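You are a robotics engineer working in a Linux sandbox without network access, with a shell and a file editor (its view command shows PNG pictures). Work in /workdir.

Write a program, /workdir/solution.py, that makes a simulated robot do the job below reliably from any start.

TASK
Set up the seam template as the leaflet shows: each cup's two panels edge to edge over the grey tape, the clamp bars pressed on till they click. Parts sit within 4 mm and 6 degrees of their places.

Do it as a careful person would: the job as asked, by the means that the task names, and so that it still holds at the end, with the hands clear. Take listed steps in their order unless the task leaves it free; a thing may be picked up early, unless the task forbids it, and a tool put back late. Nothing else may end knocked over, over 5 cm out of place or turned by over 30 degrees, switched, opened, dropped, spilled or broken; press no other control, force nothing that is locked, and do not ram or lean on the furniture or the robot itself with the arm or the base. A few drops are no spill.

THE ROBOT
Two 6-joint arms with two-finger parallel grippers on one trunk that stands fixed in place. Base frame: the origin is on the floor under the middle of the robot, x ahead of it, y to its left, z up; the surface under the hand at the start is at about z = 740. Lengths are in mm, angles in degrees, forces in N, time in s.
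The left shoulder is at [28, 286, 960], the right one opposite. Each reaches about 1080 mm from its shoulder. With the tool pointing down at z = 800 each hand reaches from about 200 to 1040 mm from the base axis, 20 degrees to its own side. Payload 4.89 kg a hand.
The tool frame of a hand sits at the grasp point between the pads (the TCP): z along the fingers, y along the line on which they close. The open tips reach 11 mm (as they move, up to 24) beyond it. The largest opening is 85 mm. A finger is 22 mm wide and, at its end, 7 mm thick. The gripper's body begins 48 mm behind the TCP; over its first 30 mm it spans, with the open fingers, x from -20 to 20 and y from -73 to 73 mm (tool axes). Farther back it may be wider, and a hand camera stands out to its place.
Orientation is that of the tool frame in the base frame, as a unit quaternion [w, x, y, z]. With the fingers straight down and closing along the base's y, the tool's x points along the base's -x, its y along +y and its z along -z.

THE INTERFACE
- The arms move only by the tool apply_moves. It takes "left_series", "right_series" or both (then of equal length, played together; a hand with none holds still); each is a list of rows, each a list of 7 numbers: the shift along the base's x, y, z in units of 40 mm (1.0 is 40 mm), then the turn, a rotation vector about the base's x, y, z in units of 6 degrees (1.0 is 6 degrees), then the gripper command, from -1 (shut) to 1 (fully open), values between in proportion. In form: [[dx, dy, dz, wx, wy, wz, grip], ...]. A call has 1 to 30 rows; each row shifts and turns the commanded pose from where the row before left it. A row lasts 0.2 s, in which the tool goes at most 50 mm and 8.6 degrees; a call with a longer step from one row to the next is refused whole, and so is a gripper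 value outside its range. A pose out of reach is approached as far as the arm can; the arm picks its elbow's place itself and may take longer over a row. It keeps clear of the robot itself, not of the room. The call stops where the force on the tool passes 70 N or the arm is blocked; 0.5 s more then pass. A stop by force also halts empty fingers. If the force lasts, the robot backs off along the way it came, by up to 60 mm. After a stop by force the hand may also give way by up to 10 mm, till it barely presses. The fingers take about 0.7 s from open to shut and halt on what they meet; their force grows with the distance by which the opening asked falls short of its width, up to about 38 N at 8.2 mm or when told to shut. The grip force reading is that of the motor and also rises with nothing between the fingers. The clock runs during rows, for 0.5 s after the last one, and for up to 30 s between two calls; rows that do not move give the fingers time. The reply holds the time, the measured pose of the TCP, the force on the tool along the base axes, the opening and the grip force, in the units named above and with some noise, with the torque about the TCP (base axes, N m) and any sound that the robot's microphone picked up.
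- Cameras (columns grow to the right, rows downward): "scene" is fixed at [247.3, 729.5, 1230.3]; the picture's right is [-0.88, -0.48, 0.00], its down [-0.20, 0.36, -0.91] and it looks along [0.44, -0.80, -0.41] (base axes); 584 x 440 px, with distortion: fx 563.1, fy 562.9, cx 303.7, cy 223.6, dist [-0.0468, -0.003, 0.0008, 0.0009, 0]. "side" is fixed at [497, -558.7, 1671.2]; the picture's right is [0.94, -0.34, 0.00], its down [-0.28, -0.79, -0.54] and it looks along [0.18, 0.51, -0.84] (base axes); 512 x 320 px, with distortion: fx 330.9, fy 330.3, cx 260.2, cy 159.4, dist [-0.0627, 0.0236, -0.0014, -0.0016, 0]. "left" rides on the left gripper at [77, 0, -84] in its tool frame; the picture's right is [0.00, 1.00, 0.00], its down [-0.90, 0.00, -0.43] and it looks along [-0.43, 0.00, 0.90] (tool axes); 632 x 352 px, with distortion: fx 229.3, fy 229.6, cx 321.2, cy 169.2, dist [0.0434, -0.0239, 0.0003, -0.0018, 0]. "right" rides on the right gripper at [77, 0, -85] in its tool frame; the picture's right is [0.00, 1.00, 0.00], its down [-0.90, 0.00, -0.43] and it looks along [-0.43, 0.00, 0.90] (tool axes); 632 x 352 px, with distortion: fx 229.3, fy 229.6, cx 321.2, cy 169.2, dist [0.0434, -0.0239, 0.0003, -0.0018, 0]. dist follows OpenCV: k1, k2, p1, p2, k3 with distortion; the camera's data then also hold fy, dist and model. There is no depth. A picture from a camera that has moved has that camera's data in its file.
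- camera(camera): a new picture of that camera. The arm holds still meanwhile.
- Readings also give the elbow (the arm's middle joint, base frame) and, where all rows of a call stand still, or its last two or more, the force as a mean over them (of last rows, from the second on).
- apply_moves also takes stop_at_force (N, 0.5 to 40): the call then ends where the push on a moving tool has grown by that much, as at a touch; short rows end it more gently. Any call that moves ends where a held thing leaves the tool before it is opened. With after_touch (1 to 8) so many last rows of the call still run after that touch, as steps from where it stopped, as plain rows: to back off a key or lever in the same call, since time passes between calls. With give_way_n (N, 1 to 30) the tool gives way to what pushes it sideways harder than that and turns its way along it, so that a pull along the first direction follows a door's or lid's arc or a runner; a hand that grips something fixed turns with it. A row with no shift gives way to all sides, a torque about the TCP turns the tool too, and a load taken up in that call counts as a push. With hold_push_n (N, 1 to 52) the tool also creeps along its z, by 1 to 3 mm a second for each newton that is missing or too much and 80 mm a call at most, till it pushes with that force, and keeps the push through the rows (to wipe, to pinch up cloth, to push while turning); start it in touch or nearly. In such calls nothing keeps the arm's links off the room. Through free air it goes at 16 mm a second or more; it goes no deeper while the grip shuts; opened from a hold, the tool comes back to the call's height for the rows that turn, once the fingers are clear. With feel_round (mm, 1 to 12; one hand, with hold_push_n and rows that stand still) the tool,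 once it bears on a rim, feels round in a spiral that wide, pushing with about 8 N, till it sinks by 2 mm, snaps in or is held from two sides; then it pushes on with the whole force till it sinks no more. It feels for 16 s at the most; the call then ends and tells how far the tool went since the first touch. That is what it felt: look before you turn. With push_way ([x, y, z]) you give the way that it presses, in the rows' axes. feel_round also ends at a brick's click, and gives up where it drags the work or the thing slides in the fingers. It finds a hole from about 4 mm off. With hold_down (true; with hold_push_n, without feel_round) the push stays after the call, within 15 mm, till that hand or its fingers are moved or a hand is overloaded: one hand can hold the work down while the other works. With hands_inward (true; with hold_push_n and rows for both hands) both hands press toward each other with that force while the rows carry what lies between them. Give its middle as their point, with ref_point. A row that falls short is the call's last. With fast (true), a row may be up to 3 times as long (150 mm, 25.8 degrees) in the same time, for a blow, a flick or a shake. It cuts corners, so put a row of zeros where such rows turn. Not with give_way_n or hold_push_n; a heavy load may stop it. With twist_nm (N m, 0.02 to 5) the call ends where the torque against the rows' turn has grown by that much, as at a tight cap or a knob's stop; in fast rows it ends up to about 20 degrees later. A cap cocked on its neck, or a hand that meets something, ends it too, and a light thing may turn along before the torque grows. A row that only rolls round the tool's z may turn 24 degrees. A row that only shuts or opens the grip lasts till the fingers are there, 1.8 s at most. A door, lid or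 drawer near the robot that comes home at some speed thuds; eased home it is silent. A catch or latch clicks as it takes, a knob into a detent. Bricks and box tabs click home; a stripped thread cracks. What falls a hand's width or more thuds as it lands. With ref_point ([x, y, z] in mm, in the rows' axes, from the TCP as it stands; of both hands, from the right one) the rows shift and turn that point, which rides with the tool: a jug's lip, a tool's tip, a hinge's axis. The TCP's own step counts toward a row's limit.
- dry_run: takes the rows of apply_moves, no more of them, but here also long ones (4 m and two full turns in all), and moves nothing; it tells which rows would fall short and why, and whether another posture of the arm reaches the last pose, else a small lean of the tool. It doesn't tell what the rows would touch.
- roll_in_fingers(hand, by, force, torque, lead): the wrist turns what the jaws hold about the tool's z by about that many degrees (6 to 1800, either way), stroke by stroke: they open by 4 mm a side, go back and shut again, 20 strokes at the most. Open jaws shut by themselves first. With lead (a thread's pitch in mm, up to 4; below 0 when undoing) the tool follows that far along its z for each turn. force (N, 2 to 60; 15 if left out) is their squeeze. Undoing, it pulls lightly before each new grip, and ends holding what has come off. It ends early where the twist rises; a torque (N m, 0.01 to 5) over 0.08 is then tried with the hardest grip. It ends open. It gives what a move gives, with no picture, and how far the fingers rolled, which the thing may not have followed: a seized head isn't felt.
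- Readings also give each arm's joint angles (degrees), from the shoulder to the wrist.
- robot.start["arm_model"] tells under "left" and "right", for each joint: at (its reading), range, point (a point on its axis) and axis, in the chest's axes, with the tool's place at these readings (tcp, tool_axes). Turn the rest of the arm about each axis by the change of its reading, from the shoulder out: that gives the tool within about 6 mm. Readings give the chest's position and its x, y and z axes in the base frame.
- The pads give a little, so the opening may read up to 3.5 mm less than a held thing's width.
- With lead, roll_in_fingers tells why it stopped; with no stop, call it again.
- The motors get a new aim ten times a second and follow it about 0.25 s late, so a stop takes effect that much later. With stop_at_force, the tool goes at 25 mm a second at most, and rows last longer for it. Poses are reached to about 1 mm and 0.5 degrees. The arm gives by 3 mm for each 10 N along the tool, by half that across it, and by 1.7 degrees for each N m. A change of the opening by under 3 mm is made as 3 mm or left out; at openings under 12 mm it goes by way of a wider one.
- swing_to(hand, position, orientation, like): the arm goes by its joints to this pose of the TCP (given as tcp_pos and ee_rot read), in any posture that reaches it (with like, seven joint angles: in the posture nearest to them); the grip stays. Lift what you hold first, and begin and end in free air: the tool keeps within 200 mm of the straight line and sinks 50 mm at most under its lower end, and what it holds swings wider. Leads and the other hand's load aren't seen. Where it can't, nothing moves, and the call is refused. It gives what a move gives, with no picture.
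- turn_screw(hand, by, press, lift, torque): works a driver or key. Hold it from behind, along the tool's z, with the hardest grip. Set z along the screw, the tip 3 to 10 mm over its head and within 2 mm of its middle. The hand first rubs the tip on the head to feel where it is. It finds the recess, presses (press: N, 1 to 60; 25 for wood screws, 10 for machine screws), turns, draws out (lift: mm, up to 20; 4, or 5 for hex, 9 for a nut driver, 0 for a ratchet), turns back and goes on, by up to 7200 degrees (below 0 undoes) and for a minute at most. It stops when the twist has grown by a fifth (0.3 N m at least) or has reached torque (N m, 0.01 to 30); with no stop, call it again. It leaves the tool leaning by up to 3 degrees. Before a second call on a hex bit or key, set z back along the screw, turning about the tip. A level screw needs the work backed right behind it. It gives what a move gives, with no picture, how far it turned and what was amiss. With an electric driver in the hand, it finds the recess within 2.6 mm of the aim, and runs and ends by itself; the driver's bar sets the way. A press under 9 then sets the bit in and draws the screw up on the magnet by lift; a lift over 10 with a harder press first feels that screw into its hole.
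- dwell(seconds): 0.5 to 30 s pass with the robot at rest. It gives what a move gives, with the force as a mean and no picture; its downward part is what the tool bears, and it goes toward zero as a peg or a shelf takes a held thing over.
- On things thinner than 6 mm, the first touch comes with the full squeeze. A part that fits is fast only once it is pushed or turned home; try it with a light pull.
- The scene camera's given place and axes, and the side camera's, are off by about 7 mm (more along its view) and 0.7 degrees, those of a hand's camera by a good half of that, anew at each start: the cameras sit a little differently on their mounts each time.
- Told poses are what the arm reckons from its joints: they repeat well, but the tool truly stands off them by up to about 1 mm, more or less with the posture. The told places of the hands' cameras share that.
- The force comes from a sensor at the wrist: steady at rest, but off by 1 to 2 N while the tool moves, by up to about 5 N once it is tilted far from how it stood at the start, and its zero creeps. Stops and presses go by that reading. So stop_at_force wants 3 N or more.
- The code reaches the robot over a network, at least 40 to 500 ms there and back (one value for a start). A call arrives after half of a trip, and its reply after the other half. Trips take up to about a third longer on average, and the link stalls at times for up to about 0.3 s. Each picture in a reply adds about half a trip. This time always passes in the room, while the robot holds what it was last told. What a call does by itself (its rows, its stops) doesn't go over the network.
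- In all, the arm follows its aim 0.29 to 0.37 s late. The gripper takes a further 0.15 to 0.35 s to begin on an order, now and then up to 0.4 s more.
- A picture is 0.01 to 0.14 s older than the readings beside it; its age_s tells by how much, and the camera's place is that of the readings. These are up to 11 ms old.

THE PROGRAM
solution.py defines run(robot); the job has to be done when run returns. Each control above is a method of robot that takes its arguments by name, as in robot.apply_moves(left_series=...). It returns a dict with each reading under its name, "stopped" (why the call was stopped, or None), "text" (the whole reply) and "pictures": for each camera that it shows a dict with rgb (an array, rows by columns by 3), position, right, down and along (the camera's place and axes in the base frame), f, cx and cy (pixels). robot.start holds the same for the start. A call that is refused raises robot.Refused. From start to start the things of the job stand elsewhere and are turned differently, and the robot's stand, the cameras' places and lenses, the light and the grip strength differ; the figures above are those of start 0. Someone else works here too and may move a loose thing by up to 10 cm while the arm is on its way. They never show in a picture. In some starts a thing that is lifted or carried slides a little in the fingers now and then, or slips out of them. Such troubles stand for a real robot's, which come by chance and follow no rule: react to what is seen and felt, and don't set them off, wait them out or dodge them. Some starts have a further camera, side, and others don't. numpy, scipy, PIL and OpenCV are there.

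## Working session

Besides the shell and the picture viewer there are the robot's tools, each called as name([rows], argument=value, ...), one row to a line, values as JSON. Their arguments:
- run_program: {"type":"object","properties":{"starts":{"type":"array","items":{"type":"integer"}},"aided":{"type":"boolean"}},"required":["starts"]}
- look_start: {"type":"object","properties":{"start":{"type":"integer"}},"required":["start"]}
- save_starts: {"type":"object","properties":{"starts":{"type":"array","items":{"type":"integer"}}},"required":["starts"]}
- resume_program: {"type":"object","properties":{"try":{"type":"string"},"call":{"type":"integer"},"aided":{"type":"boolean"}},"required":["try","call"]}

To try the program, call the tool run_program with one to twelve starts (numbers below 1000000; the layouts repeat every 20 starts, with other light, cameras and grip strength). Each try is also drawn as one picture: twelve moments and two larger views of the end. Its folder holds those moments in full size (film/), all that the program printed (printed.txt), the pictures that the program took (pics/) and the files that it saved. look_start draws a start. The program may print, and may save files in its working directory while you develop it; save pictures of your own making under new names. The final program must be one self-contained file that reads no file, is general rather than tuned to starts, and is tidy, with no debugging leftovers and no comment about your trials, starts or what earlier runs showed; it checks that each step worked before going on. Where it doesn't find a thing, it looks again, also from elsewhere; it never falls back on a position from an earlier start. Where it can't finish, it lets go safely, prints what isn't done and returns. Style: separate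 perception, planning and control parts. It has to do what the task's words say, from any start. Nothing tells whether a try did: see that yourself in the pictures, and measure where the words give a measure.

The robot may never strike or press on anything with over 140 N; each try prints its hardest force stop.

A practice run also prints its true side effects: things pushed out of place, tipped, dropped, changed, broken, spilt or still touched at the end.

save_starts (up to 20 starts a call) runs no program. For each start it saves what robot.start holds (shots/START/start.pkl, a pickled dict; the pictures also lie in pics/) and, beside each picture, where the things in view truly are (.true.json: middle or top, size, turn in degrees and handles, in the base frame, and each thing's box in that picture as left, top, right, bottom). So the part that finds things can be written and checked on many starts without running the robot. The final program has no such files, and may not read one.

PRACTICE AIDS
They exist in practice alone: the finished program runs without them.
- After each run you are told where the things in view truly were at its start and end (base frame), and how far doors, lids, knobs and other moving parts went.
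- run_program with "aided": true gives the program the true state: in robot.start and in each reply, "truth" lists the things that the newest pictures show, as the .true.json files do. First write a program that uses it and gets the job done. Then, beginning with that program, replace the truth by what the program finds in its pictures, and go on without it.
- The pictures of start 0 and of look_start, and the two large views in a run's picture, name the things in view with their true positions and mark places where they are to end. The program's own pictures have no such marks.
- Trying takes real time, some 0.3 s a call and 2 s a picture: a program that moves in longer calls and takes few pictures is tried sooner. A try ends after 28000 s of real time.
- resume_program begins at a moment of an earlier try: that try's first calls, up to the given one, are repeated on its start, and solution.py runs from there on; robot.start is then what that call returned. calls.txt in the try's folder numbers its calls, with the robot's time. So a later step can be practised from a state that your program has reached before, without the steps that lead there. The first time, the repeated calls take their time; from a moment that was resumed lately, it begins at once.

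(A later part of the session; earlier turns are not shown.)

```bash
cd /workdir && cat src/c_planning.py src/d_control.py
```

```text
# ======================================================================================
# Planning
# ======================================================================================

# A grip is the tool's pose in the part's frame. Goals are poses in the template's frame.
Plan = namedtuple("Plan", "cost arm grip opening goal")
Room = namedtuple("Room", "size culprit")
Clearing = namedtuple("Clearing", "part goal dragged")

TOOL_LENGTH = 242.0
WRIST_REACH = (250.0, 905.0)
WRIST_TURN = 120.0
OPENING_MARGINS = (16.0, 10.0, 6.0)
RELEASE_MARGIN = 5.0
LEAST_ROOM = 0.5

# The wide panel is laid a little over the seam's line and the slim one a finger's width off.
# Pushed to its place, the slim one then takes the wide one along, which shuts the seam.
LEAD, STAND_OFF = 2.0, 15.0
PUSHER = frame(8, -40, 1.8, -4.8) @ frame(0, -FINGER_THICKNESS, tip_reach(0)) @ FINGERS_DOWN


def tool_over(place, height, yaw=0.0):
    """The tool pointing straight down at this height over a pose."""
    return frame(*place[:2, 3], place[2, 3] + height, yaw) @ FINGERS_DOWN


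def heading_of(tool):
    return yaw_of(tool @ FINGERS_DOWN)


def reach_of(arm, tool):
    wrist = carry(tool, (0, 0, -TOOL_LENGTH))
    return norm(wrist[:2] - arm.base[:2])


def can_reach(arm, tool):
    return (WRIST_REACH[0] <= reach_of(arm, tool) <= WRIST_REACH[1]
            and abs(heading_of(tool)) <= WRIST_TURN)


def clear_height(scene):
    """The height from which on things may be moved about."""
    tops = [part.corners()[:, 2].max() for part in scene.others() if not part.held]
    return max([scene.template[2, 3] + PIN_HEIGHT + 5] + tops) + 7


def lookouts(scene, near=None):
    """Poses of the tool from which to look for things: round the given pose, then all over."""
    poses = []
    if near is not None:
        spot = frame(*near[:2, 3], scene.template[2, 3])
        poses += [tool_over(spot, 130), tool_over(frame(x=-70) @ spot, 170)]
    for y, x in product((0, 220, -220, 420, -420), (-170, -20, -300)):
        poses.append(tool_over(scene.template @ frame(x, y), 170))
    return poses


# ---- Carrying -------------------------------------------------------------------------


def room_for(scene, solids, part):
    """How much room the solids have beside what stands higher than their lowest point, and the
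    part that leaves them the least (None for the template). The given part doesn't count."""
    corners = corners_of(solids)
    low, high = corners.min(0), corners.max(0)
    things = [(other, solid) for other in scene.others(part) for solid in other.solids()]
    things += [(None, (PIN, scene.template @ place)) for place in PIN_PLACES]
    things += [(None, (PLATE, scene.template))]
    rooms = [Room(20.0, None)]
    for owner, solid in things:
        box = corners_of([solid])
        nearby = (box.max(0) > low - 20).all() and (box.min(0) < high + 20).all()
        if nearby and box[:, 2].max() > low[2] + 1.5:
            rooms.append(Room(clearance(solids, [solid]), owner))
    return min(rooms, key=lambda room: room.size)


def grips_of(shape):
    """The grips on a shape, each with its rank."""
    height = shape.tip + tip_reach(shape.width)
    return [(frame(x, y, height, turn) @ FINGERS_DOWN, rank)
            for rank, (x, y) in enumerate(shape.grips) for turn in (0, 180)]


def room_to_pick(scene, part, tool):
    """The room that the fingers have round the part, and the widest opening that leaves some."""
    for margin in OPENING_MARGINS:
        opening = part.shape.width + margin
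        room = room_for(scene, fingers_at(tool, opening)[:4], part)
        if room.size >= margin / 4:
            break
    return room._replace(size=min(room.size, margin / 2)), opening


def room_to_place(scene, part, goal, grip):
    pose = scene.template @ goal
    solids = fingers_at(pose @ grip, part.shape.width + RELEASE_MARGIN)[:4]
    if part.shape is BAR:
        return min(room_for(scene, solids, part), room_for(scene, part.solids(pose)[1:], part),
                   key=lambda room: room.size)
    return room_for(scene, solids + part.solids(pose), part)


def bottleneck(scene, part, goal):
    """The least room met in picking the part and placing it at the goal, with the best grip."""
    return max((min(room_to_pick(scene, part, part.pose @ grip)[0],
                    room_to_place(scene, part, goal, grip), key=lambda room: room.size)
                for grip, _ in grips_of(part.shape)[::2]), key=lambda room: room.size)


def plan_direct(scene, arms, part, start, goal):
    """The best way for one hand to take the part from the start to the goal, or None."""
    goals = [goal, goal @ frame(yaw=180)] if part.shape is BAR else [goal]
    plans = []
    for (grip, rank), goal in product(grips_of(part.shape), goals):
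        pick, place = start @ grip, scene.template @ goal @ grip
        able = [arm for arm in arms if can_reach(arm, pick) and can_reach(arm, place)]
        if not able:
            continue
        room, opening = room_to_pick(scene, part, pick)
        if min(room.size, room_to_place(scene, part, goal, grip).size) < LEAST_ROOM:
            continue
        cost = (30 * rank - 40 * min(room.size, 5) + 0.3 * norm(pick[:3, 3] - place[:3, 3])
                + 0.3 * (abs(heading_of(pick)) + abs(heading_of(place))))
        plans += [Plan(cost + reach_of(arm, pick) + reach_of(arm, place), arm, grip, opening, goal)
                  for arm in able]
    return min(plans, key=lambda plan: plan.cost, default=None)


def free_spots(scene, part, near):
    """Goals where the part can be set down for a while, those next to the given one first."""
    spots = [frame(x, y, BOARD.top, yaw)
             for x in range(-205, -110, 15) for y in range(-140, 141, 35) for yaw in (90, -90)]
    if part.shape is not BAR:
        spots += [frame(0, y, 0, yaw) for y in range(-130, 131, 13) for yaw in (0, 90, -90)]
    spots.sort(key=lambda spot: norm(spot[:2, 3] - near[:2, 3]) + abs(yaw_of(spot)))
    for spot in spots:
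        on_board = BOARD.plan_distance(part.corners(spot)).max() < -5
        if on_board and room_for(scene, part.solids(scene.template @ spot), part).size > 14:
            yield spot


def plan_transfer(scene, arms, part, goal):
    """The next carry toward the goal: straight there, else to a spot from which that works."""
    plan = plan_direct(scene, arms, part, part.pose, goal)
    if plan is not None or bottleneck(scene, part, goal).size < LEAST_ROOM:
        return plan
    for spot in free_spots(scene, part, goal):
        plan = plan_direct(scene, arms, part, part.pose, spot)
        if plan and plan_direct(scene, arms, part, scene.template @ spot, goal):
            return plan
    return None


# ---- Clearing the way -----------------------------------------------------------------


def drag_goals(scene, panel):
    """Goals to which a panel can be slid over the surface under it, the nearest first."""
    on_plate = scene.is_over(PLATE, panel.middle())
    start = levelled(scene.on_template(panel), PLATE.top if on_plate else BOARD.top)

    def room_at(goal):
        return room_for(scene, panel.solids(scene.template @ goal), panel).size

    for distance, heading in product((STAND_OFF, 25, 40, 60), (-90, 90, 180, 0, -135, 135, -45, 45)):
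        x, y, _ = carry(frame(yaw=heading), (distance, 0, 0))
        goal = frame(x, y) @ start
        borne = (PLATE if on_plate else BOARD).plan_distance(panel.middle(goal)) < -15
        if borne and room_at(goal) > 1 and room_at(frame(x / 2, y / 2) @ start) > min(room_at(start), 0):
            yield goal


def plan_clearing(scene, arms, part, goal):
    """A drag of the part, or a drag or carry of what hems it in, that gets it past that."""
    culprit = bottleneck(scene, part, goal).culprit
    movable = [thing for thing in (part, culprit) if thing is not None and not thing.clamped]
    options = [Clearing(thing, spot, True) for thing in movable if thing.shape is not BAR
               for spot in drag_goals(scene, thing)]
    options.sort(key=lambda option: round(norm(
        option.goal[:2, 3] - scene.on_template(option.part)[:2, 3])))
    if culprit in movable:
        options += [Clearing(culprit, spot, False)
                    for spot in islice(free_spots(scene, culprit, scene.on_template(culprit)), 12)
                    if plan_direct(scene, arms, culprit, culprit.pose, spot)]
    partly = None
    for option in options:
        kept, option.part.pose = option.part.pose, scene.template @ option.goal
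        room = bottleneck(scene, part, goal)
        option.part.pose = kept
        if room.size >= LEAST_ROOM + 1:
            return option
        if partly is None and room.culprit not in (culprit, None):
            partly = option
    return partly


# ---- Judging the work -----------------------------------------------------------------


def offset_in_cup(scene, panel):
    """How a panel lies on its cup: along the seam, across it, turned; inf if not flat on it."""
    if panel.pose is not None:
        pose = frame(y=-CUPS[panel.colour]) @ scene.on_template(panel)
        if abs(pose[2, 3]) < 2.5 and tilt_of(pose) < 2.5:
            return np.r_[(panel.middle(pose) - panel.middle(np.eye(4)))[:2], yaw_of(pose)]
    return np.full(3, np.inf)


def lies_within(scene, panel, along, across, turn):
    x, y, yaw = offset_in_cup(scene, panel)
    return abs(x) <= along and across[0] <= y <= across[1] and abs(yaw) <= turn


def misplacement(scene, colour):
    """How far a cup's pair is from lying edge to edge in its place, as a share of what is
    allowed."""
    wide, slim = scene.pairs[colour]
    offsets = np.array([offset_in_cup(scene, wide), offset_in_cup(scene, slim)])
    if np.isinf(offsets).any():
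        return np.inf
    seam = carry(inv(slim.pose) @ wide.pose, [(-58, 0, 0), (58, 0, 0)])[:, 1]
    return max(norm(offsets[:, :2], axis=1).max() / ALLOWED_SHIFT,
               np.abs(offsets[:, 2]).max() / ALLOWED_TURN, abs(seam.mean()) / ALLOWED_SEAM)


def loose_on_cup(scene, colour):
    """The panels of this colour that lie about their cup with no bar on them."""
    cup = scene.template @ frame(y=CUPS[colour])
    return [panel for panel in scene.pairs[colour] if panel.pose is not None and not panel.clamped
            and norm(panel.pose[:2, 3] - cup[:2, 3]) < 40]


def bar_on(scene, seat):
    """The bar that is clamped on this seat, or None."""
    return next((bar for bar in scene.bars
                 if bar.clamped and norm(scene.on_template(bar)[:3, 3] - seat[:3, 3]) < 10), None)


# ======================================================================================
# Control
# ======================================================================================

# Paces are in mm a row.
TRAVEL, CARRY, RISE, APPROACH, SLIDE, CREEP = 45.0, 25.0, 12.0, 5.0, 1.5, 1.0
TOUCH, BUMP = 3.5, 6.0
PRESSES = (22.0, 32.0, 40.0)
ARM_STIFFNESS = 1.9
PANEL_SQUEEZE = 5.0
STILL = np.zeros(6)


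class Mishap(Exception):
    """A step did not work out."""


def numbers_of(tool):
    upright = Rotation.from_matrix((tool @ FINGERS_DOWN)[:3, :3])
    return np.r_[tool[:3, 3], upright.as_euler("ZYX", degrees=True)]


class Arm:
    """One arm with its gripper and camera. While it holds a part, `hold` is that part's pose in
    the tool's frame and `origin` the tool's pose where it took it."""

    def __init__(self, robot, side):
        self.robot, self.side = robot, side
        self.sign = 1 if side == "left" else -1
        start = robot.start
        self.base = np.add(start["chest position"], start["arm_model"][side]["point"][0])
        self.read(start)
        self.camera = Camera(start["pictures"][side], self.pose)
        self.opening = FULL_OPENING
        self.heard = ""
        self.part = self.hold = self.origin = self.held_gap = None

    def read(self, reply):
        w, x, y, z = reply[self.side + "_ee_rot"]
        self.pose = frame(*reply[self.side + "_tcp_pos"])
        self.pose[:3, :3] = Rotation.from_quat([x, y, z, w]).as_matrix()
        self.gap = reply[self.side + "_finger_gap"]
        self.push = reply[self.side + "_ft_force"][2]

    def view(self):
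        picture = self.robot.camera(camera=self.side)["pictures"][self.side]
        return View(picture, self.camera, self.gap)

    def play(self, steps, **options):
        """Run steps (shift, rotation vector) and give the reason if they were stopped."""
        grip = 2 * self.opening / FULL_OPENING - 1
        rows = [[float(value) for value in (*step[:3] / 40, *step[3:] / 6, grip)] for step in steps]
        for first in range(0, len(rows), 30):
            options[self.side + "_series"] = rows[first:first + 30]
            try:
                reply = self.robot.apply_moves(**options)
            except self.robot.Refused as refusal:
                raise Mishap(f"a move of the {self.side} arm was refused: {refusal}")
            self.read(reply)
            self.heard += str(reply.get("heard", ""))
            if self.part is not None:
                self.part.pose = self.pose @ self.hold
                if self.has_lost_part():
                    raise Mishap(f"the {self.part} has left the fingers")
            if reply["stopped"]:
                return reply["stopped"]
        return None

    def has_lost_part(self):
        return self.gap < self.held_gap - 3

    def move(self, target, pace, guard=None):
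        """Go straight to the pose. With a guard, tell whether a touch ended the move."""
        start, end = numbers_of(self.pose), numbers_of(target)
        count = int(max(norm(end[:3] - start[:3]) / pace, norm(end[3:] - start[3:]) / 7)) + 1
        shares = np.linspace(0, 1, count + 1)
        if pace > APPROACH:
            shares = np.r_[0, shares[1] / 3, shares[1:-1], 1 - shares[1] / 3, 1]
        poses = [frame(*(start + share * (end - start))) for share in shares]
        steps = [np.r_[b[:3, 3] - a[:3, 3], turn_between(a, b)] for a, b in zip(poses, poses[1:])]
        stop = self.play(steps + [STILL], **({"stop_at_force": guard} if guard else {}))
        if stop and not (guard and "force" in stop):
            raise Mishap(stop)
        return bool(stop)

    def settle(self, target, tolerance):
        """Correct what the arm's friction has left of the way to the pose."""
        for _ in range(2):
            if norm(self.pose[:2, 3] - target[:2, 3]) > tolerance:
                self.move(target, APPROACH)

    def set_opening(self, opening):
        self.opening = opening
        self.play([STILL] * 3)

    def lowest(self, tool):
        """The height of the lowest point of the fingers and what they hold, at this pose."""
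        solids = fingers_at(tool, min(self.gap, self.opening))[:2]
        if self.part is not None:
            solids = solids + self.part.solids(tool @ self.hold)
        return corners_of(solids)[:, 2].min()

    def above(self, tool, height):
        return raised(tool, max(0.0, height - self.lowest(tool)))

    def travel(self, target, height, opening=None):
        """Go to the pose, or as near over it as keeps everything above this height."""
        if self.lowest(self.pose) < height - 2:
            self.move(self.above(self.pose, height), RISE)
        if opening is not None:
            self.opening = opening
        self.move(self.above(target, height), TRAVEL if self.part is None else CARRY)

    def lower(self, target, beyond):
        """Come down along the tool to the pose, and at most so far beyond it, till something is
        touched. Tell how far short of the pose the tool has ended."""
        close = target @ frame(z=-4)
        if not self.move(close, APPROACH, BUMP):
            self.settle(close, 0.9)
            self.move(target @ frame(z=beyond), CREEP, TOUCH)
        return (inv(self.pose) @ target)[2, 3]

    def feel_height(self, tool, depth):
        """The height of what the shut fingers meet, going down from this pose."""
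        self.opening = 0.0
        self.move(tool, TRAVEL)
        if not self.move(raised(tool, -depth), SLIDE, TOUCH):
            raise Mishap("the fingers met nothing")
        height = self.pose[2, 3] - tip_reach(0)
        self.move(tool, RISE)
        return height

    def grasp(self, part, grip):
        """Come down from over the part and close on it."""
        tool, width = part.pose @ grip, part.shape.width
        if self.lower(tool, 0.0) > (5.0 if part.shape is BAR else 2.5):
            raise Mishap(f"the fingers met something on the way to the {part}")
        self.set_opening(0.0 if part.shape is BAR else width - PANEL_SQUEEZE)
        if abs(self.gap - width) > 2.5:
            raise Mishap(f"the fingers did not close on the {part}")
        self.part, self.origin, self.held_gap, part.held = part, self.pose, self.gap, True
        x, _, z = (inv(self.pose) @ tool)[:3, 3]
        self.hold = frame(x=x, z=z) @ inv(grip)

    def lift(self, height):
        if self.move(self.above(self.pose, height), APPROACH, BUMP):
            raise Mishap(f"the {self.part} is caught")

    def release(self, margin=RELEASE_MARGIN):
        if self.part is not None:
            self.part.held = self.part.checked = False
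        self.part = self.hold = None
        self.set_opening(min(self.gap + margin, FULL_OPENING))

    def thread(self, seated):
        """Lower the held bar over the pins, feeling round for them if it lands on their tops.
        Tell whether it has got down to where it needs pressing."""
        over = raised(seated, PIN_HEIGHT - PIN_SHOULDER + 2)
        if not self.move(over, APPROACH, BUMP):
            self.settle(over, 0.5)
            self.move(raised(self.pose, seated[2, 3] - self.pose[2, 3] - 4), CREEP, BUMP)
        if 3.5 < self.pose[2, 3] - seated[2, 3] < PIN_HEIGHT - PIN_SHOULDER + 3:
            self.play([STILL] * 2, hold_push_n=9, feel_round=3)
        return self.pose[2, 3] - seated[2, 3] <= 3.5

    def press(self):
        """Press the held bar down, harder each time, till it clicks. Tell whether it is fast."""
        for force in PRESSES:
            if any(sound in self.heard for sound in ("snap", "click")):
                return True
            if not self.move(raised(self.pose, -force / ARM_STIFFNESS - 6), SLIDE, force):
                self.ease_off()
        return (any(sound in self.heard for sound in ("snap", "click"))
                or self.move(raised(self.pose, 8), CREEP, 3.0))

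    def ease_off(self):
        for _ in range(3):
            if self.push > TOUCH:
                self.play([np.array([0, 0, self.push / ARM_STIFFNESS / 4, 0, 0, 0])] * 4)

    def shove(self, start, end):
        """Bring the shut fingers down at the start, slide them to the end and back off."""
        if self.lower(start, 0.0) > 1.0:
            raise Mishap("the fingers met something on the way down to push")
        blocked = self.move(end, SLIDE, BUMP)
        self.move(self.pose @ inv(end) @ start, APPROACH)
        if blocked:
            raise Mishap("the push was blocked")

    def drag(self, start, shift):
        """Set the shut fingers on a panel at the start and slide it along under a light push."""
        self.lower(start, 10.0)
        self.move(raised(self.pose, -2), CREEP)
        self.move(frame(*shift, -self.push / ARM_STIFFNESS) @ self.pose, SLIDE, 2 * BUMP)
```

```bash
cd /workdir && cat src/e_job.py src/z_debug.py
```

```text
# ======================================================================================
# The job
# ======================================================================================

PARKING = (520.0, 420.0, 960.0)
LOOK_HEIGHT = 45.0
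TRIES = 12


class Job:
    def __init__(self, robot):
        self.robot = robot
        self.arms = [Arm(robot, "left"), Arm(robot, "right")]
        self.active = self.arms[0]
        self.scene = Scene()
        self.last_seen = {}
        self.tries, self.pushes = Counter(), Counter()

    # ---- Getting about ----------------------------------------------------------------

    def park(self, arm):
        x, y, z = PARKING
        place = frame(x, arm.sign * y, z) @ FINGERS_DOWN
        if not is_near(arm.pose, place, 20, 5):
            arm.travel(place, min(arm.lowest(arm.pose) + 80, z - 60), FULL_OPENING)

    def go(self, arm, tool, opening=None):
        """Take this hand over the pose, with the other one out of its way."""
        for other in self.arms:
            if other is not arm:
                self.park(other)
        self.active = arm
        known = self.scene.template is not None
        arm.travel(tool, clear_height(self.scene) if known else TABLE_HEIGHT + 100, opening)

    def arm_for(self, *tools):
        """The arm for these poses: the one at work if it reaches them, else the nearest."""
        if all(can_reach(self.active, tool) for tool in tools):
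            return self.active
        return min(self.arms, key=lambda arm: max(reach_of(arm, tool) for tool in tools))

    # ---- Looking ----------------------------------------------------------------------

    def look(self, arm):
        """Take a picture and learn from it, first of what the hand holds."""
        view, part = arm.view(), arm.part
        if part is not None:
            part.pose = view.tool @ arm.hold
            pose = self.scene.locate_held(view, part)
            if pose is None:
                raise Mishap(f"the {part} isn't seen in the fingers")
            part.pose, arm.hold = pose, inv(view.tool) @ pose
            arm.camera.centre_on(part.shape, arm.hold)
        self.last_seen.update({part: part.pose for part in self.scene.others()})
        self.scene.update(view)
        return view

    def find(self, part):
        """Look from one place after another till the part is found."""
        for tool in lookouts(self.scene, self.last_seen.get(part)):
            if part.pose is not None:
                return
            arm = self.arm_for(tool)
            if can_reach(arm, tool):
                self.go(arm, tool, FULL_OPENING)
                self.look(arm)
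        if part.pose is None:
            raise Mishap(f"the {part} is nowhere to be seen")

    def measure(self, arm, view, part):
        """Measure a part in the view from over it; from a second side if it doesn't lie level."""
        scene = self.scene
        fit = scene.locate([view], part, part.pose)
        if fit.support < GOOD_FIT:
            part.pose = None
            if not scene.search(view, part):
                return
            fit = scene.locate([view], part, part.pose)
        if tilt_of(fit.pose) > 0.2:
            here = arm.pose
            arm.move(raised(here @ frame(y=-45 * arm.sign), 30), TRAVEL)
            both = scene.locate([view, arm.view()], part, fit.pose)
            fit = both if both.support >= GOOD_FIT - 0.1 else fit
            arm.move(here, TRAVEL)
        part.pose, part.checked = fit.pose, True

    def examine(self, part, arm=None, grip=None, opening=FULL_OPENING):
        """Hover over the part, as for the grip, and measure it."""
        if grip is None:
            grip = min((grip for grip, rank in grips_of(part.shape) if rank == 0),
                       key=lambda grip: abs(heading_of(part.pose @ grip)))
        tool = part.pose @ grip @ frame(z=-LOOK_HEIGHT)
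        arm = arm or self.arm_for(tool)
        part.checked = False
        self.go(arm, tool, opening)
        view = self.look(arm)
        if part.pose is not None:
            self.measure(arm, view, part)

    def inspect(self, colour):
        """Look straight down on a cup and measure the panels that lie loose on it."""
        scene = self.scene
        tool = tool_over(scene.template @ frame(y=CUPS[colour]), 65, yaw_of(scene.template))
        arm = self.arm_for(tool)
        self.go(arm, tool, FULL_OPENING)
        view = self.look(arm)
        for panel in loose_on_cup(scene, colour):
            self.measure(arm, view, panel)
        return view

    # ---- Getting ready ----------------------------------------------------------------

    def first_views(self):
        if self.scene.template is None:
            for arm in self.arms:
                yield View(self.robot.start["pictures"][arm.side], arm.camera, arm.gap)
        for x, y, arm in product((600, 750, 450), (60, 300), self.arms):
            self.go(arm, frame(x, arm.sign * y, TABLE_HEIGHT + 240) @ FINGERS_DOWN)
            yield arm.view()

    def find_template(self):
        for view in self.first_views():
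            fit = search_template(view, TABLE_HEIGHT - BOARD.bottom)
            if fit.support >= GOOD_FIT and fit.count >= 3 * FEWEST_MARKS:
                self.scene.template = levelled(fit.pose, fit.pose[2, 3])
                return
        raise Mishap("the template is nowhere to be seen")

    def calibrate(self, arm):
        """Find how the hand's camera really sits, from views of the template and a touch of it.
        The same views show where the parts on this side lie."""
        scene, side = self.scene, arm.sign
        views, fits = [], []
        for x, y, height, yaw in ((-170, 150, 190, 0), (-20, 250, 150, 0), (0, 100, 80, 70),
                                  (0, 100, 80, -70), (0, 100, 70, 0)):
            self.go(arm, tool_over(scene.template @ frame(x, side * y), height, yaw), FULL_OPENING)
            views.append(arm.view())
            fit = refind_template(views[-1], scene.template, [], ANYHOW)
            if fit is not None:
                fits.append(fit)
        if len(fits) < 3:
            raise Mishap(f"the {arm.side} camera doesn't make out the template")
        arm.camera.white = plate_colour(fits)
        bare = max((frame(y=side * y) for y in (100, 65, 35)),
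                   key=lambda spot: is_bare(fits[-1], spot))
        height = arm.feel_height(tool_over(fits[-1].pose @ bare, tip_reach(0) + 14), 30)
        correction, scene.template, error = fit_mount(fits, height)
        if error > 1.0:
            raise Mishap(f"the {arm.side} camera's views of the template disagree")
        arm.camera.correction = correction
        for view in views:
            scene.update(View(view.picture, arm.camera, view.gap))

    def get_ready(self):
        """Find the template and calibrate both cameras, starting afresh after a mishap."""
        waiting = list(self.arms)
        for tries_left in (2, 1, 0):
            try:
                self.find_template()
                while waiting:
                    self.calibrate(waiting[0])
                    waiting.pop(0)
                return
            except Mishap as mishap:
                if not tries_left:
                    raise
                print(f"Trying again: {mishap}.")

    # ---- Moving parts -----------------------------------------------------------------

    def approach(self, part, goal, may_clear):
        """Hover over the part till a close look bears out the plan for it."""
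        for _ in range(6):
            self.find(part)
            expected = part.pose
            plan = plan_transfer(self.scene, self.arms, part, goal)
            if plan is None:
                self.clear_way(part, goal, may_clear)
                continue
            self.examine(part, plan.arm, plan.grip, plan.opening)
            if part.checked and is_near(part.pose, expected, 10, 8):
                final = plan_transfer(self.scene, self.arms, part, goal)
                if final and final.arm is plan.arm and is_near(final.grip, plan.grip, 30, 1):
                    plan.arm.opening = final.opening
                    plan.arm.move(part.pose @ final.grip @ frame(z=10 - LOOK_HEIGHT), CARRY)
                    return final
        raise Mishap(f"the {part} can't be got at")

    def clear_way(self, part, goal, may_clear):
        """Look closely at what seems to hem the part in; if it does, drag or carry it aside."""
        scene = self.scene
        for thing in (part, bottleneck(scene, part, goal).culprit):
            if thing is not None and not thing.checked and not thing.clamped:
                return self.examine(thing)
        clearing = plan_clearing(scene, self.arms, part, goal) if may_clear else None
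        if clearing is None:
            part.checked = False
            raise Mishap(f"there is no way to take the {part} to its place")
        if clearing.dragged:
            self.drag(clearing.part, clearing.goal)
        else:
            self.set_down(self.fetch(clearing.part, clearing.goal, may_clear=False))

    def drag(self, panel, goal):
        end = self.scene.template @ goal
        shift = (panel.middle(end) - panel.middle())[:2]
        start = tool_over(frame(*panel.middle()), tip_reach(0) + 2.5)
        arm = self.arm_for(start, frame(*shift) @ start)
        self.go(arm, start, 0.0)
        arm.drag(start, shift)
        panel.pose = end
        self.examine(panel)

    def fetch(self, part, goal, may_clear=True):
        """Pick the part up and carry it on toward the goal. Give the plan that was followed."""
        plan = self.approach(part, goal, may_clear)
        plan.arm.grasp(part, plan.grip)
        plan.arm.lift(clear_height(self.scene))
        self.line_up(plan)
        return plan

    def target(self, plan):
        """The tool's pose that puts the held part at the plan's goal."""
        return self.scene.template @ plan.goal @ inv(plan.arm.hold)

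    def line_up(self, plan):
        """Hover over the goal till a look shows the held part right over it."""
        arm = plan.arm
        for _ in range(3):
            expected = self.target(plan)
            self.go(arm, expected)
            self.look(arm)
            if is_near(self.target(plan), expected, 6, 5):
                break
        else:
            raise Mishap(f"the {arm.part} doesn't stay over its place")
        if room_to_place(self.scene, arm.part, plan.goal, inv(arm.hold)).size < LEAST_ROOM - 2:
            raise Mishap(f"something is in the way of the {arm.part}")
        self.go(arm, self.target(plan))

    def set_down(self, plan):
        arm, part = plan.arm, plan.arm.part
        if arm.lower(self.target(plan), 3.0) > 4.0:
            raise Mishap(f"the {part} met something over its place")
        arm.release()
        part.pose = self.scene.template @ plan.goal

    def let_go(self, arm):
        """Put back what the hand still holds, and open it."""
        part = arm.part
        arm.ease_off()
        if part is not None and not arm.has_lost_part():
            try:
                arm.lift(clear_height(self.scene))
                self.go(arm, arm.origin)
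                arm.lower(arm.origin, 10.0)
            except Mishap as mishap:
                print(f"While putting it back: {mishap}.")
        if part is not None and arm.has_lost_part():
            self.last_seen[part], part.pose = part.pose, None
        arm.release()

    def recover(self):
        """After a mishap: let go, get clear and look at what has happened."""
        arm = self.active
        self.let_go(arm)
        place = frame(*arm.pose[:2, 3], self.scene.template[2, 3])
        self.go(arm, tool_over(place, 110, heading_of(arm.pose)), FULL_OPENING)
        self.look(arm)

    # ---- The steps of the leaflet -----------------------------------------------------

    def push_seam_shut(self, colour):
        """Push the slim panel against the wide one, and both to their place."""
        scene = self.scene
        wide, slim = scene.pairs[colour]
        across = max(0.0, offset_in_cup(scene, wide)[1] + 1.0) + 0.6 * self.pushes[colour]
        joined = scene.template @ frame(y=CUPS[colour] + across)
        start, end = slim.pose @ frame(y=-5) @ PUSHER, joined @ PUSHER
        arm = self.arm_for(start, end)
        self.pushes[colour] += 1
        wide.checked = slim.checked = False
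        self.go(arm, start, 0.0)
        arm.shove(start, end)
        for panel in loose_on_cup(scene, colour):
            panel.pose = joined

    def lay_pair(self, colour):
        """Take the next step toward this cup's pair lying edge to edge, and see how it went."""
        scene, cup = self.scene, frame(y=CUPS[colour])
        wide, slim = scene.pairs[colour]
        if not all(panel.checked for panel in loose_on_cup(scene, colour)):
            return self.inspect(colour)
        if not (wide.clamped or lies_within(scene, wide, 2.2, (-LEAD - 1.8, 1.5), 3.0)):
            self.set_down(self.fetch(wide, cup @ frame(y=-LEAD)))
        elif not (slim.clamped or lies_within(scene, slim, 2.2, (-STAND_OFF - 8, 2.0), 7.0)):
            self.set_down(self.fetch(slim, cup @ frame(y=-STAND_OFF)))
        else:
            self.push_seam_shut(colour)
        if not all(panel.checked for panel in loose_on_cup(scene, colour)):
            self.inspect(colour)

    def choose_bar(self, seat):
        loose = [bar for bar in self.scene.bars if not bar.clamped]
        if all(bar.pose is None for bar in loose):
            self.find(loose[0])
        plans = {bar: plan_direct(self.scene, self.arms, bar, bar.pose, seat)
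                 for bar in loose if bar.pose is not None}
        return min(plans, key=lambda bar: plans[bar].cost if plans[bar] else np.inf)

    def clamp(self, colour, seat):
        """Take a bar to the seat's two pins and press it on."""
        bar = self.choose_bar(seat)
        plan = self.fetch(bar, seat)
        arm = plan.arm
        if norm(plan.goal[:3, 3] - seat[:3, 3]) > 1:
            return self.set_down(plan)
        arm.heard = ""
        for tries_left in (2, 1, 0):
            if misplacement(self.scene, colour) > 1:
                raise Mishap(f"the {colour} panels have moved")
            if arm.thread(self.target(plan)):
                break
            if not tries_left:
                raise Mishap("the bar's holes don't find the pins")
            self.line_up(plan)
        if not arm.press():
            raise Mishap("the bar doesn't click")
        arm.release(10.0)
        bar.pose, bar.clamped = self.scene.template @ plan.goal, True
        self.scene.pairs[colour][0 if seat[1, 3] > CUPS[colour] else 1].clamped = True

    def next_step(self):
        """The leaflet's first step that isn't done and still has tries left, or None."""
        scene = self.scene
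        steps = [(colour, partial(self.lay_pair, colour))
                 for colour, pair in scene.pairs.items()
                 if misplacement(scene, colour) > (1 if pair[0].clamped else AIM)]
        steps += [(number, partial(self.clamp, colour, seat))
                  for number, (colour, seat) in enumerate(SEATS)
                  if misplacement(scene, colour) <= 1 and bar_on(scene, seat) is None]
        for name, step in steps:
            if self.tries[name] < TRIES:
                self.tries[name] += 1
                return step
        return None

    def work(self):
        for step in iter(self.next_step, None):
            try:
                step()
            except Mishap as mishap:
                print(f"Trying again: {mishap}.")
                self.recover()

    def review(self):
        """See that each cup's bars are still on their pins."""
        scene = self.scene
        for colour in reversed(CUPS):
            view = self.inspect(colour)
            for bar in (bar_on(scene, seat) for cup, seat in SEATS if cup == colour):
                if bar is not None and not scene.bears_out(view, bar):
                    bar.pose, bar.clamped = None, False

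    def withdraw(self):
        for arm in sorted(self.arms, key=lambda arm: arm is not self.active):
            if arm.part is not None:
                self.let_go(arm)
            self.park(arm)

    def unfinished(self):
        scene = self.scene
        if scene.template is None:
            return ["everything"]
        return ([f"laying the {cup} panels" for cup in CUPS if misplacement(scene, cup) > 1]
                + [f"a bar on the {cup} cup" for cup, seat in SEATS if not bar_on(scene, seat)])


def run(robot):
    job = Job(robot)
    for stages in ((job.get_ready, job.work, job.review, job.work), (job.withdraw,)):
        try:
            for stage in stages:
                stage()
        except Mishap as mishap:
            print(f"Giving up: {mishap}.")
    left = job.unfinished()
    print("Not done: " + ", ".join(left) + "." if left else "The template is set up.")


# ---- debug ----
import pickle as _pk, time as _time, copy as _copy, traceback as _tb
_L=[]; _state={'n':0,'truth':None,'t':0,'job':None}
def _f(P): return 'None' if P is None else '[%.1f %.1f %.1f | %.1f t%.1f]'%(*P[:3,3],yaw_of(P),tilt_of(P))
class _R:
    def __init__(s,r): s.r=r; s.start=r.start; s.Refused=r.Refused
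    def apply_moves(s,**k):
        o=s.r.apply_moves(**k); _state['n']+=1; _state['t']=o['t']; h='left' if 'left_series' in k else 'right'
        if o.get('truth'): _state['truth']=o['truth']
        print('  #%d %.0fs %s n%d g%s'%(_state['n'],o['t'],h[0],len(k[h+'_series']),k.get('stop_at_force','-')),o[h+'_tcp_pos'],'F',o[h+'_ft_force'],'gap',o[h+'_finger_gap'],o.get('heard',''),(o['stopped'] or '')[:60 if 'changed by as much' in (o['stopped'] or '') else 400],o['text'] if 'feel_round' in k else '')
        return o
    def camera(s,**k):
        o=s.r.camera(**k); _state['n']+=1
        if o.get('truth'): _state['truth']=o['truth']
        return o
def _err(p,pose=None):
    pose=p.pose if pose is None else pose
    if not _state['truth'] or pose is None: return ''
    o=p.shape.prisms[0].outline; c=carry(pose,[*((o.min(0)+o.max(0))/2),9.5 if p.shape is BAR else 2.5])
    T=[t for t in _state['truth'] if t['name'].split()[0]==p.shape.name.split()[0]]
    if not T: return ''
    t=min(T,key=lambda t:norm(c-t['centre']))
    return 'err %s yaw %.1f tilt %s'%(np.round(c-t['centre'],1),(yaw_of(pose)-t['yaw']-90+90)%180-90,t['tilt'])
_view=Arm.view
def _v(self):
    v=_view(self); v.n=_state['n']; j=_state['job']
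    _L.append(dict(n=v.n,side=self.side,gap=v.gap,cam=_copy.deepcopy(vars(self.camera)),template=j.scene.template,truth=_state['truth'],hold=self.hold,
        parts=[(p.pose,p.held,p.clamped) for p in j.scene.parts]))
    print('  #%d picture %s'%(v.n,self.side)); return v
Arm.view=_v
_upd=Scene.update
def _u(self,view):
    t0=_time.process_time(); old=[None if p.pose is None else p.pose.copy() for p in self.parts]; _upd(self,view)
    print('    update %.1fs template'%(_time.process_time()-t0),_f(self.template))
    for i,(p,o) in enumerate(zip(self.parts,old)):
        if (o is None)!=(p.pose is None) or (o is not None and not is_near(o,p.pose,2,2)): print('      *',i,p,_f(o),'->',_f(p.pose),_err(p))
Scene.update=_u
_loc=Scene.locate
def _l(self,views,part,guess):
    f=_loc(self,views,part,guess)
    if part.pose is not None: print('    locate',part,len(views),_f(f.pose),'on T',_f(inv(self.template)@f.pose),'sup %.2f/%d'%(f.support,f.count),_err(part,f.pose))
    return f
Scene.locate=_l
_lh=Scene.locate_held
def _h(self,view,part):
    P=_lh(self,view,part)
    print('    held',part,None if P is None else ('change %s %s'%(np.round((inv(part.pose)@P)[:3,3],1),np.round(turn_between(part.pose,P),1)),_err(part,P)))
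    return P
Scene.locate_held=_h
_fm=fit_mount
def fit_mount(fits,h):
    r=_fm(fits,h); print('    mount',np.round(r[0][:3,3],1),np.round(turn_between(np.eye(4),r[0]),2),_f(r[1]),'err %.2f'%r[2],[(round(f.support,2),int(f.count)) for f in fits],np.round(fits[0].edges[0].view.camera.white)); return r
def _wrap(name):
    g=getattr(Job,name)
    def w(self,*a,**k):
        if name!='find' or a[0].pose is None: print('>',name,*[_f(x) if isinstance(x,np.ndarray) else getattr(x,'side',str(x)[:30]) for x in a if not isinstance(x,Plan)][:2])
        return g(self,*a,**k)
    setattr(Job,name,w)
for _n in('fetch','set_down','recover','clamp','push_seam_shut','inspect','calibrate','clear_way','drag','examine','review','find'): _wrap(_n)
TEST=[(0,0),(1.5,1.0),(0,0),(-0.5,-1.8),(0,0),(0,0)]
_th=Arm.thread
def _t(self,seated):
    o=TEST.pop(0) if TEST else (0,0); print('> thread',o,_f(seated)); return _th(self,frame(*o)@seated)
Arm.thread=_t
_init=Job.__init__
def _i(self,r): _init(self,r); _state['job']=self
Job.__init__=_i
_run=run
def run(robot):
    import sys,io
    buf=io.StringIO(); out=sys.stdout; sys.stdout=buf; t0=_time.time()
    try: _run(_R(robot))
    except Exception: _tb.print_exc(file=buf)
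    finally:
        sc=_state['job'].scene
        if sc.template is not None:
            print('FINAL',[(c,np.round(offset_in_cup(sc,w),1).tolist(),np.round(offset_in_cup(sc,s),1).tolist()) for c,(w,s) in sc.pairs.items()])
        sys.stdout=out; open('trace.txt','w').write(buf.getvalue()); _pk.dump(_L,open('log.pkl','wb'))
        for line in buf.getvalue().splitlines():
            if not line.startswith((' ','>')) or 'File' in line: print(line)
        print('calls',_state['n'],'pictures',len(_L),'robot s',_state['t'],'real s',round(_time.time()-t0),'cpu',round(_time.process_time()))
```

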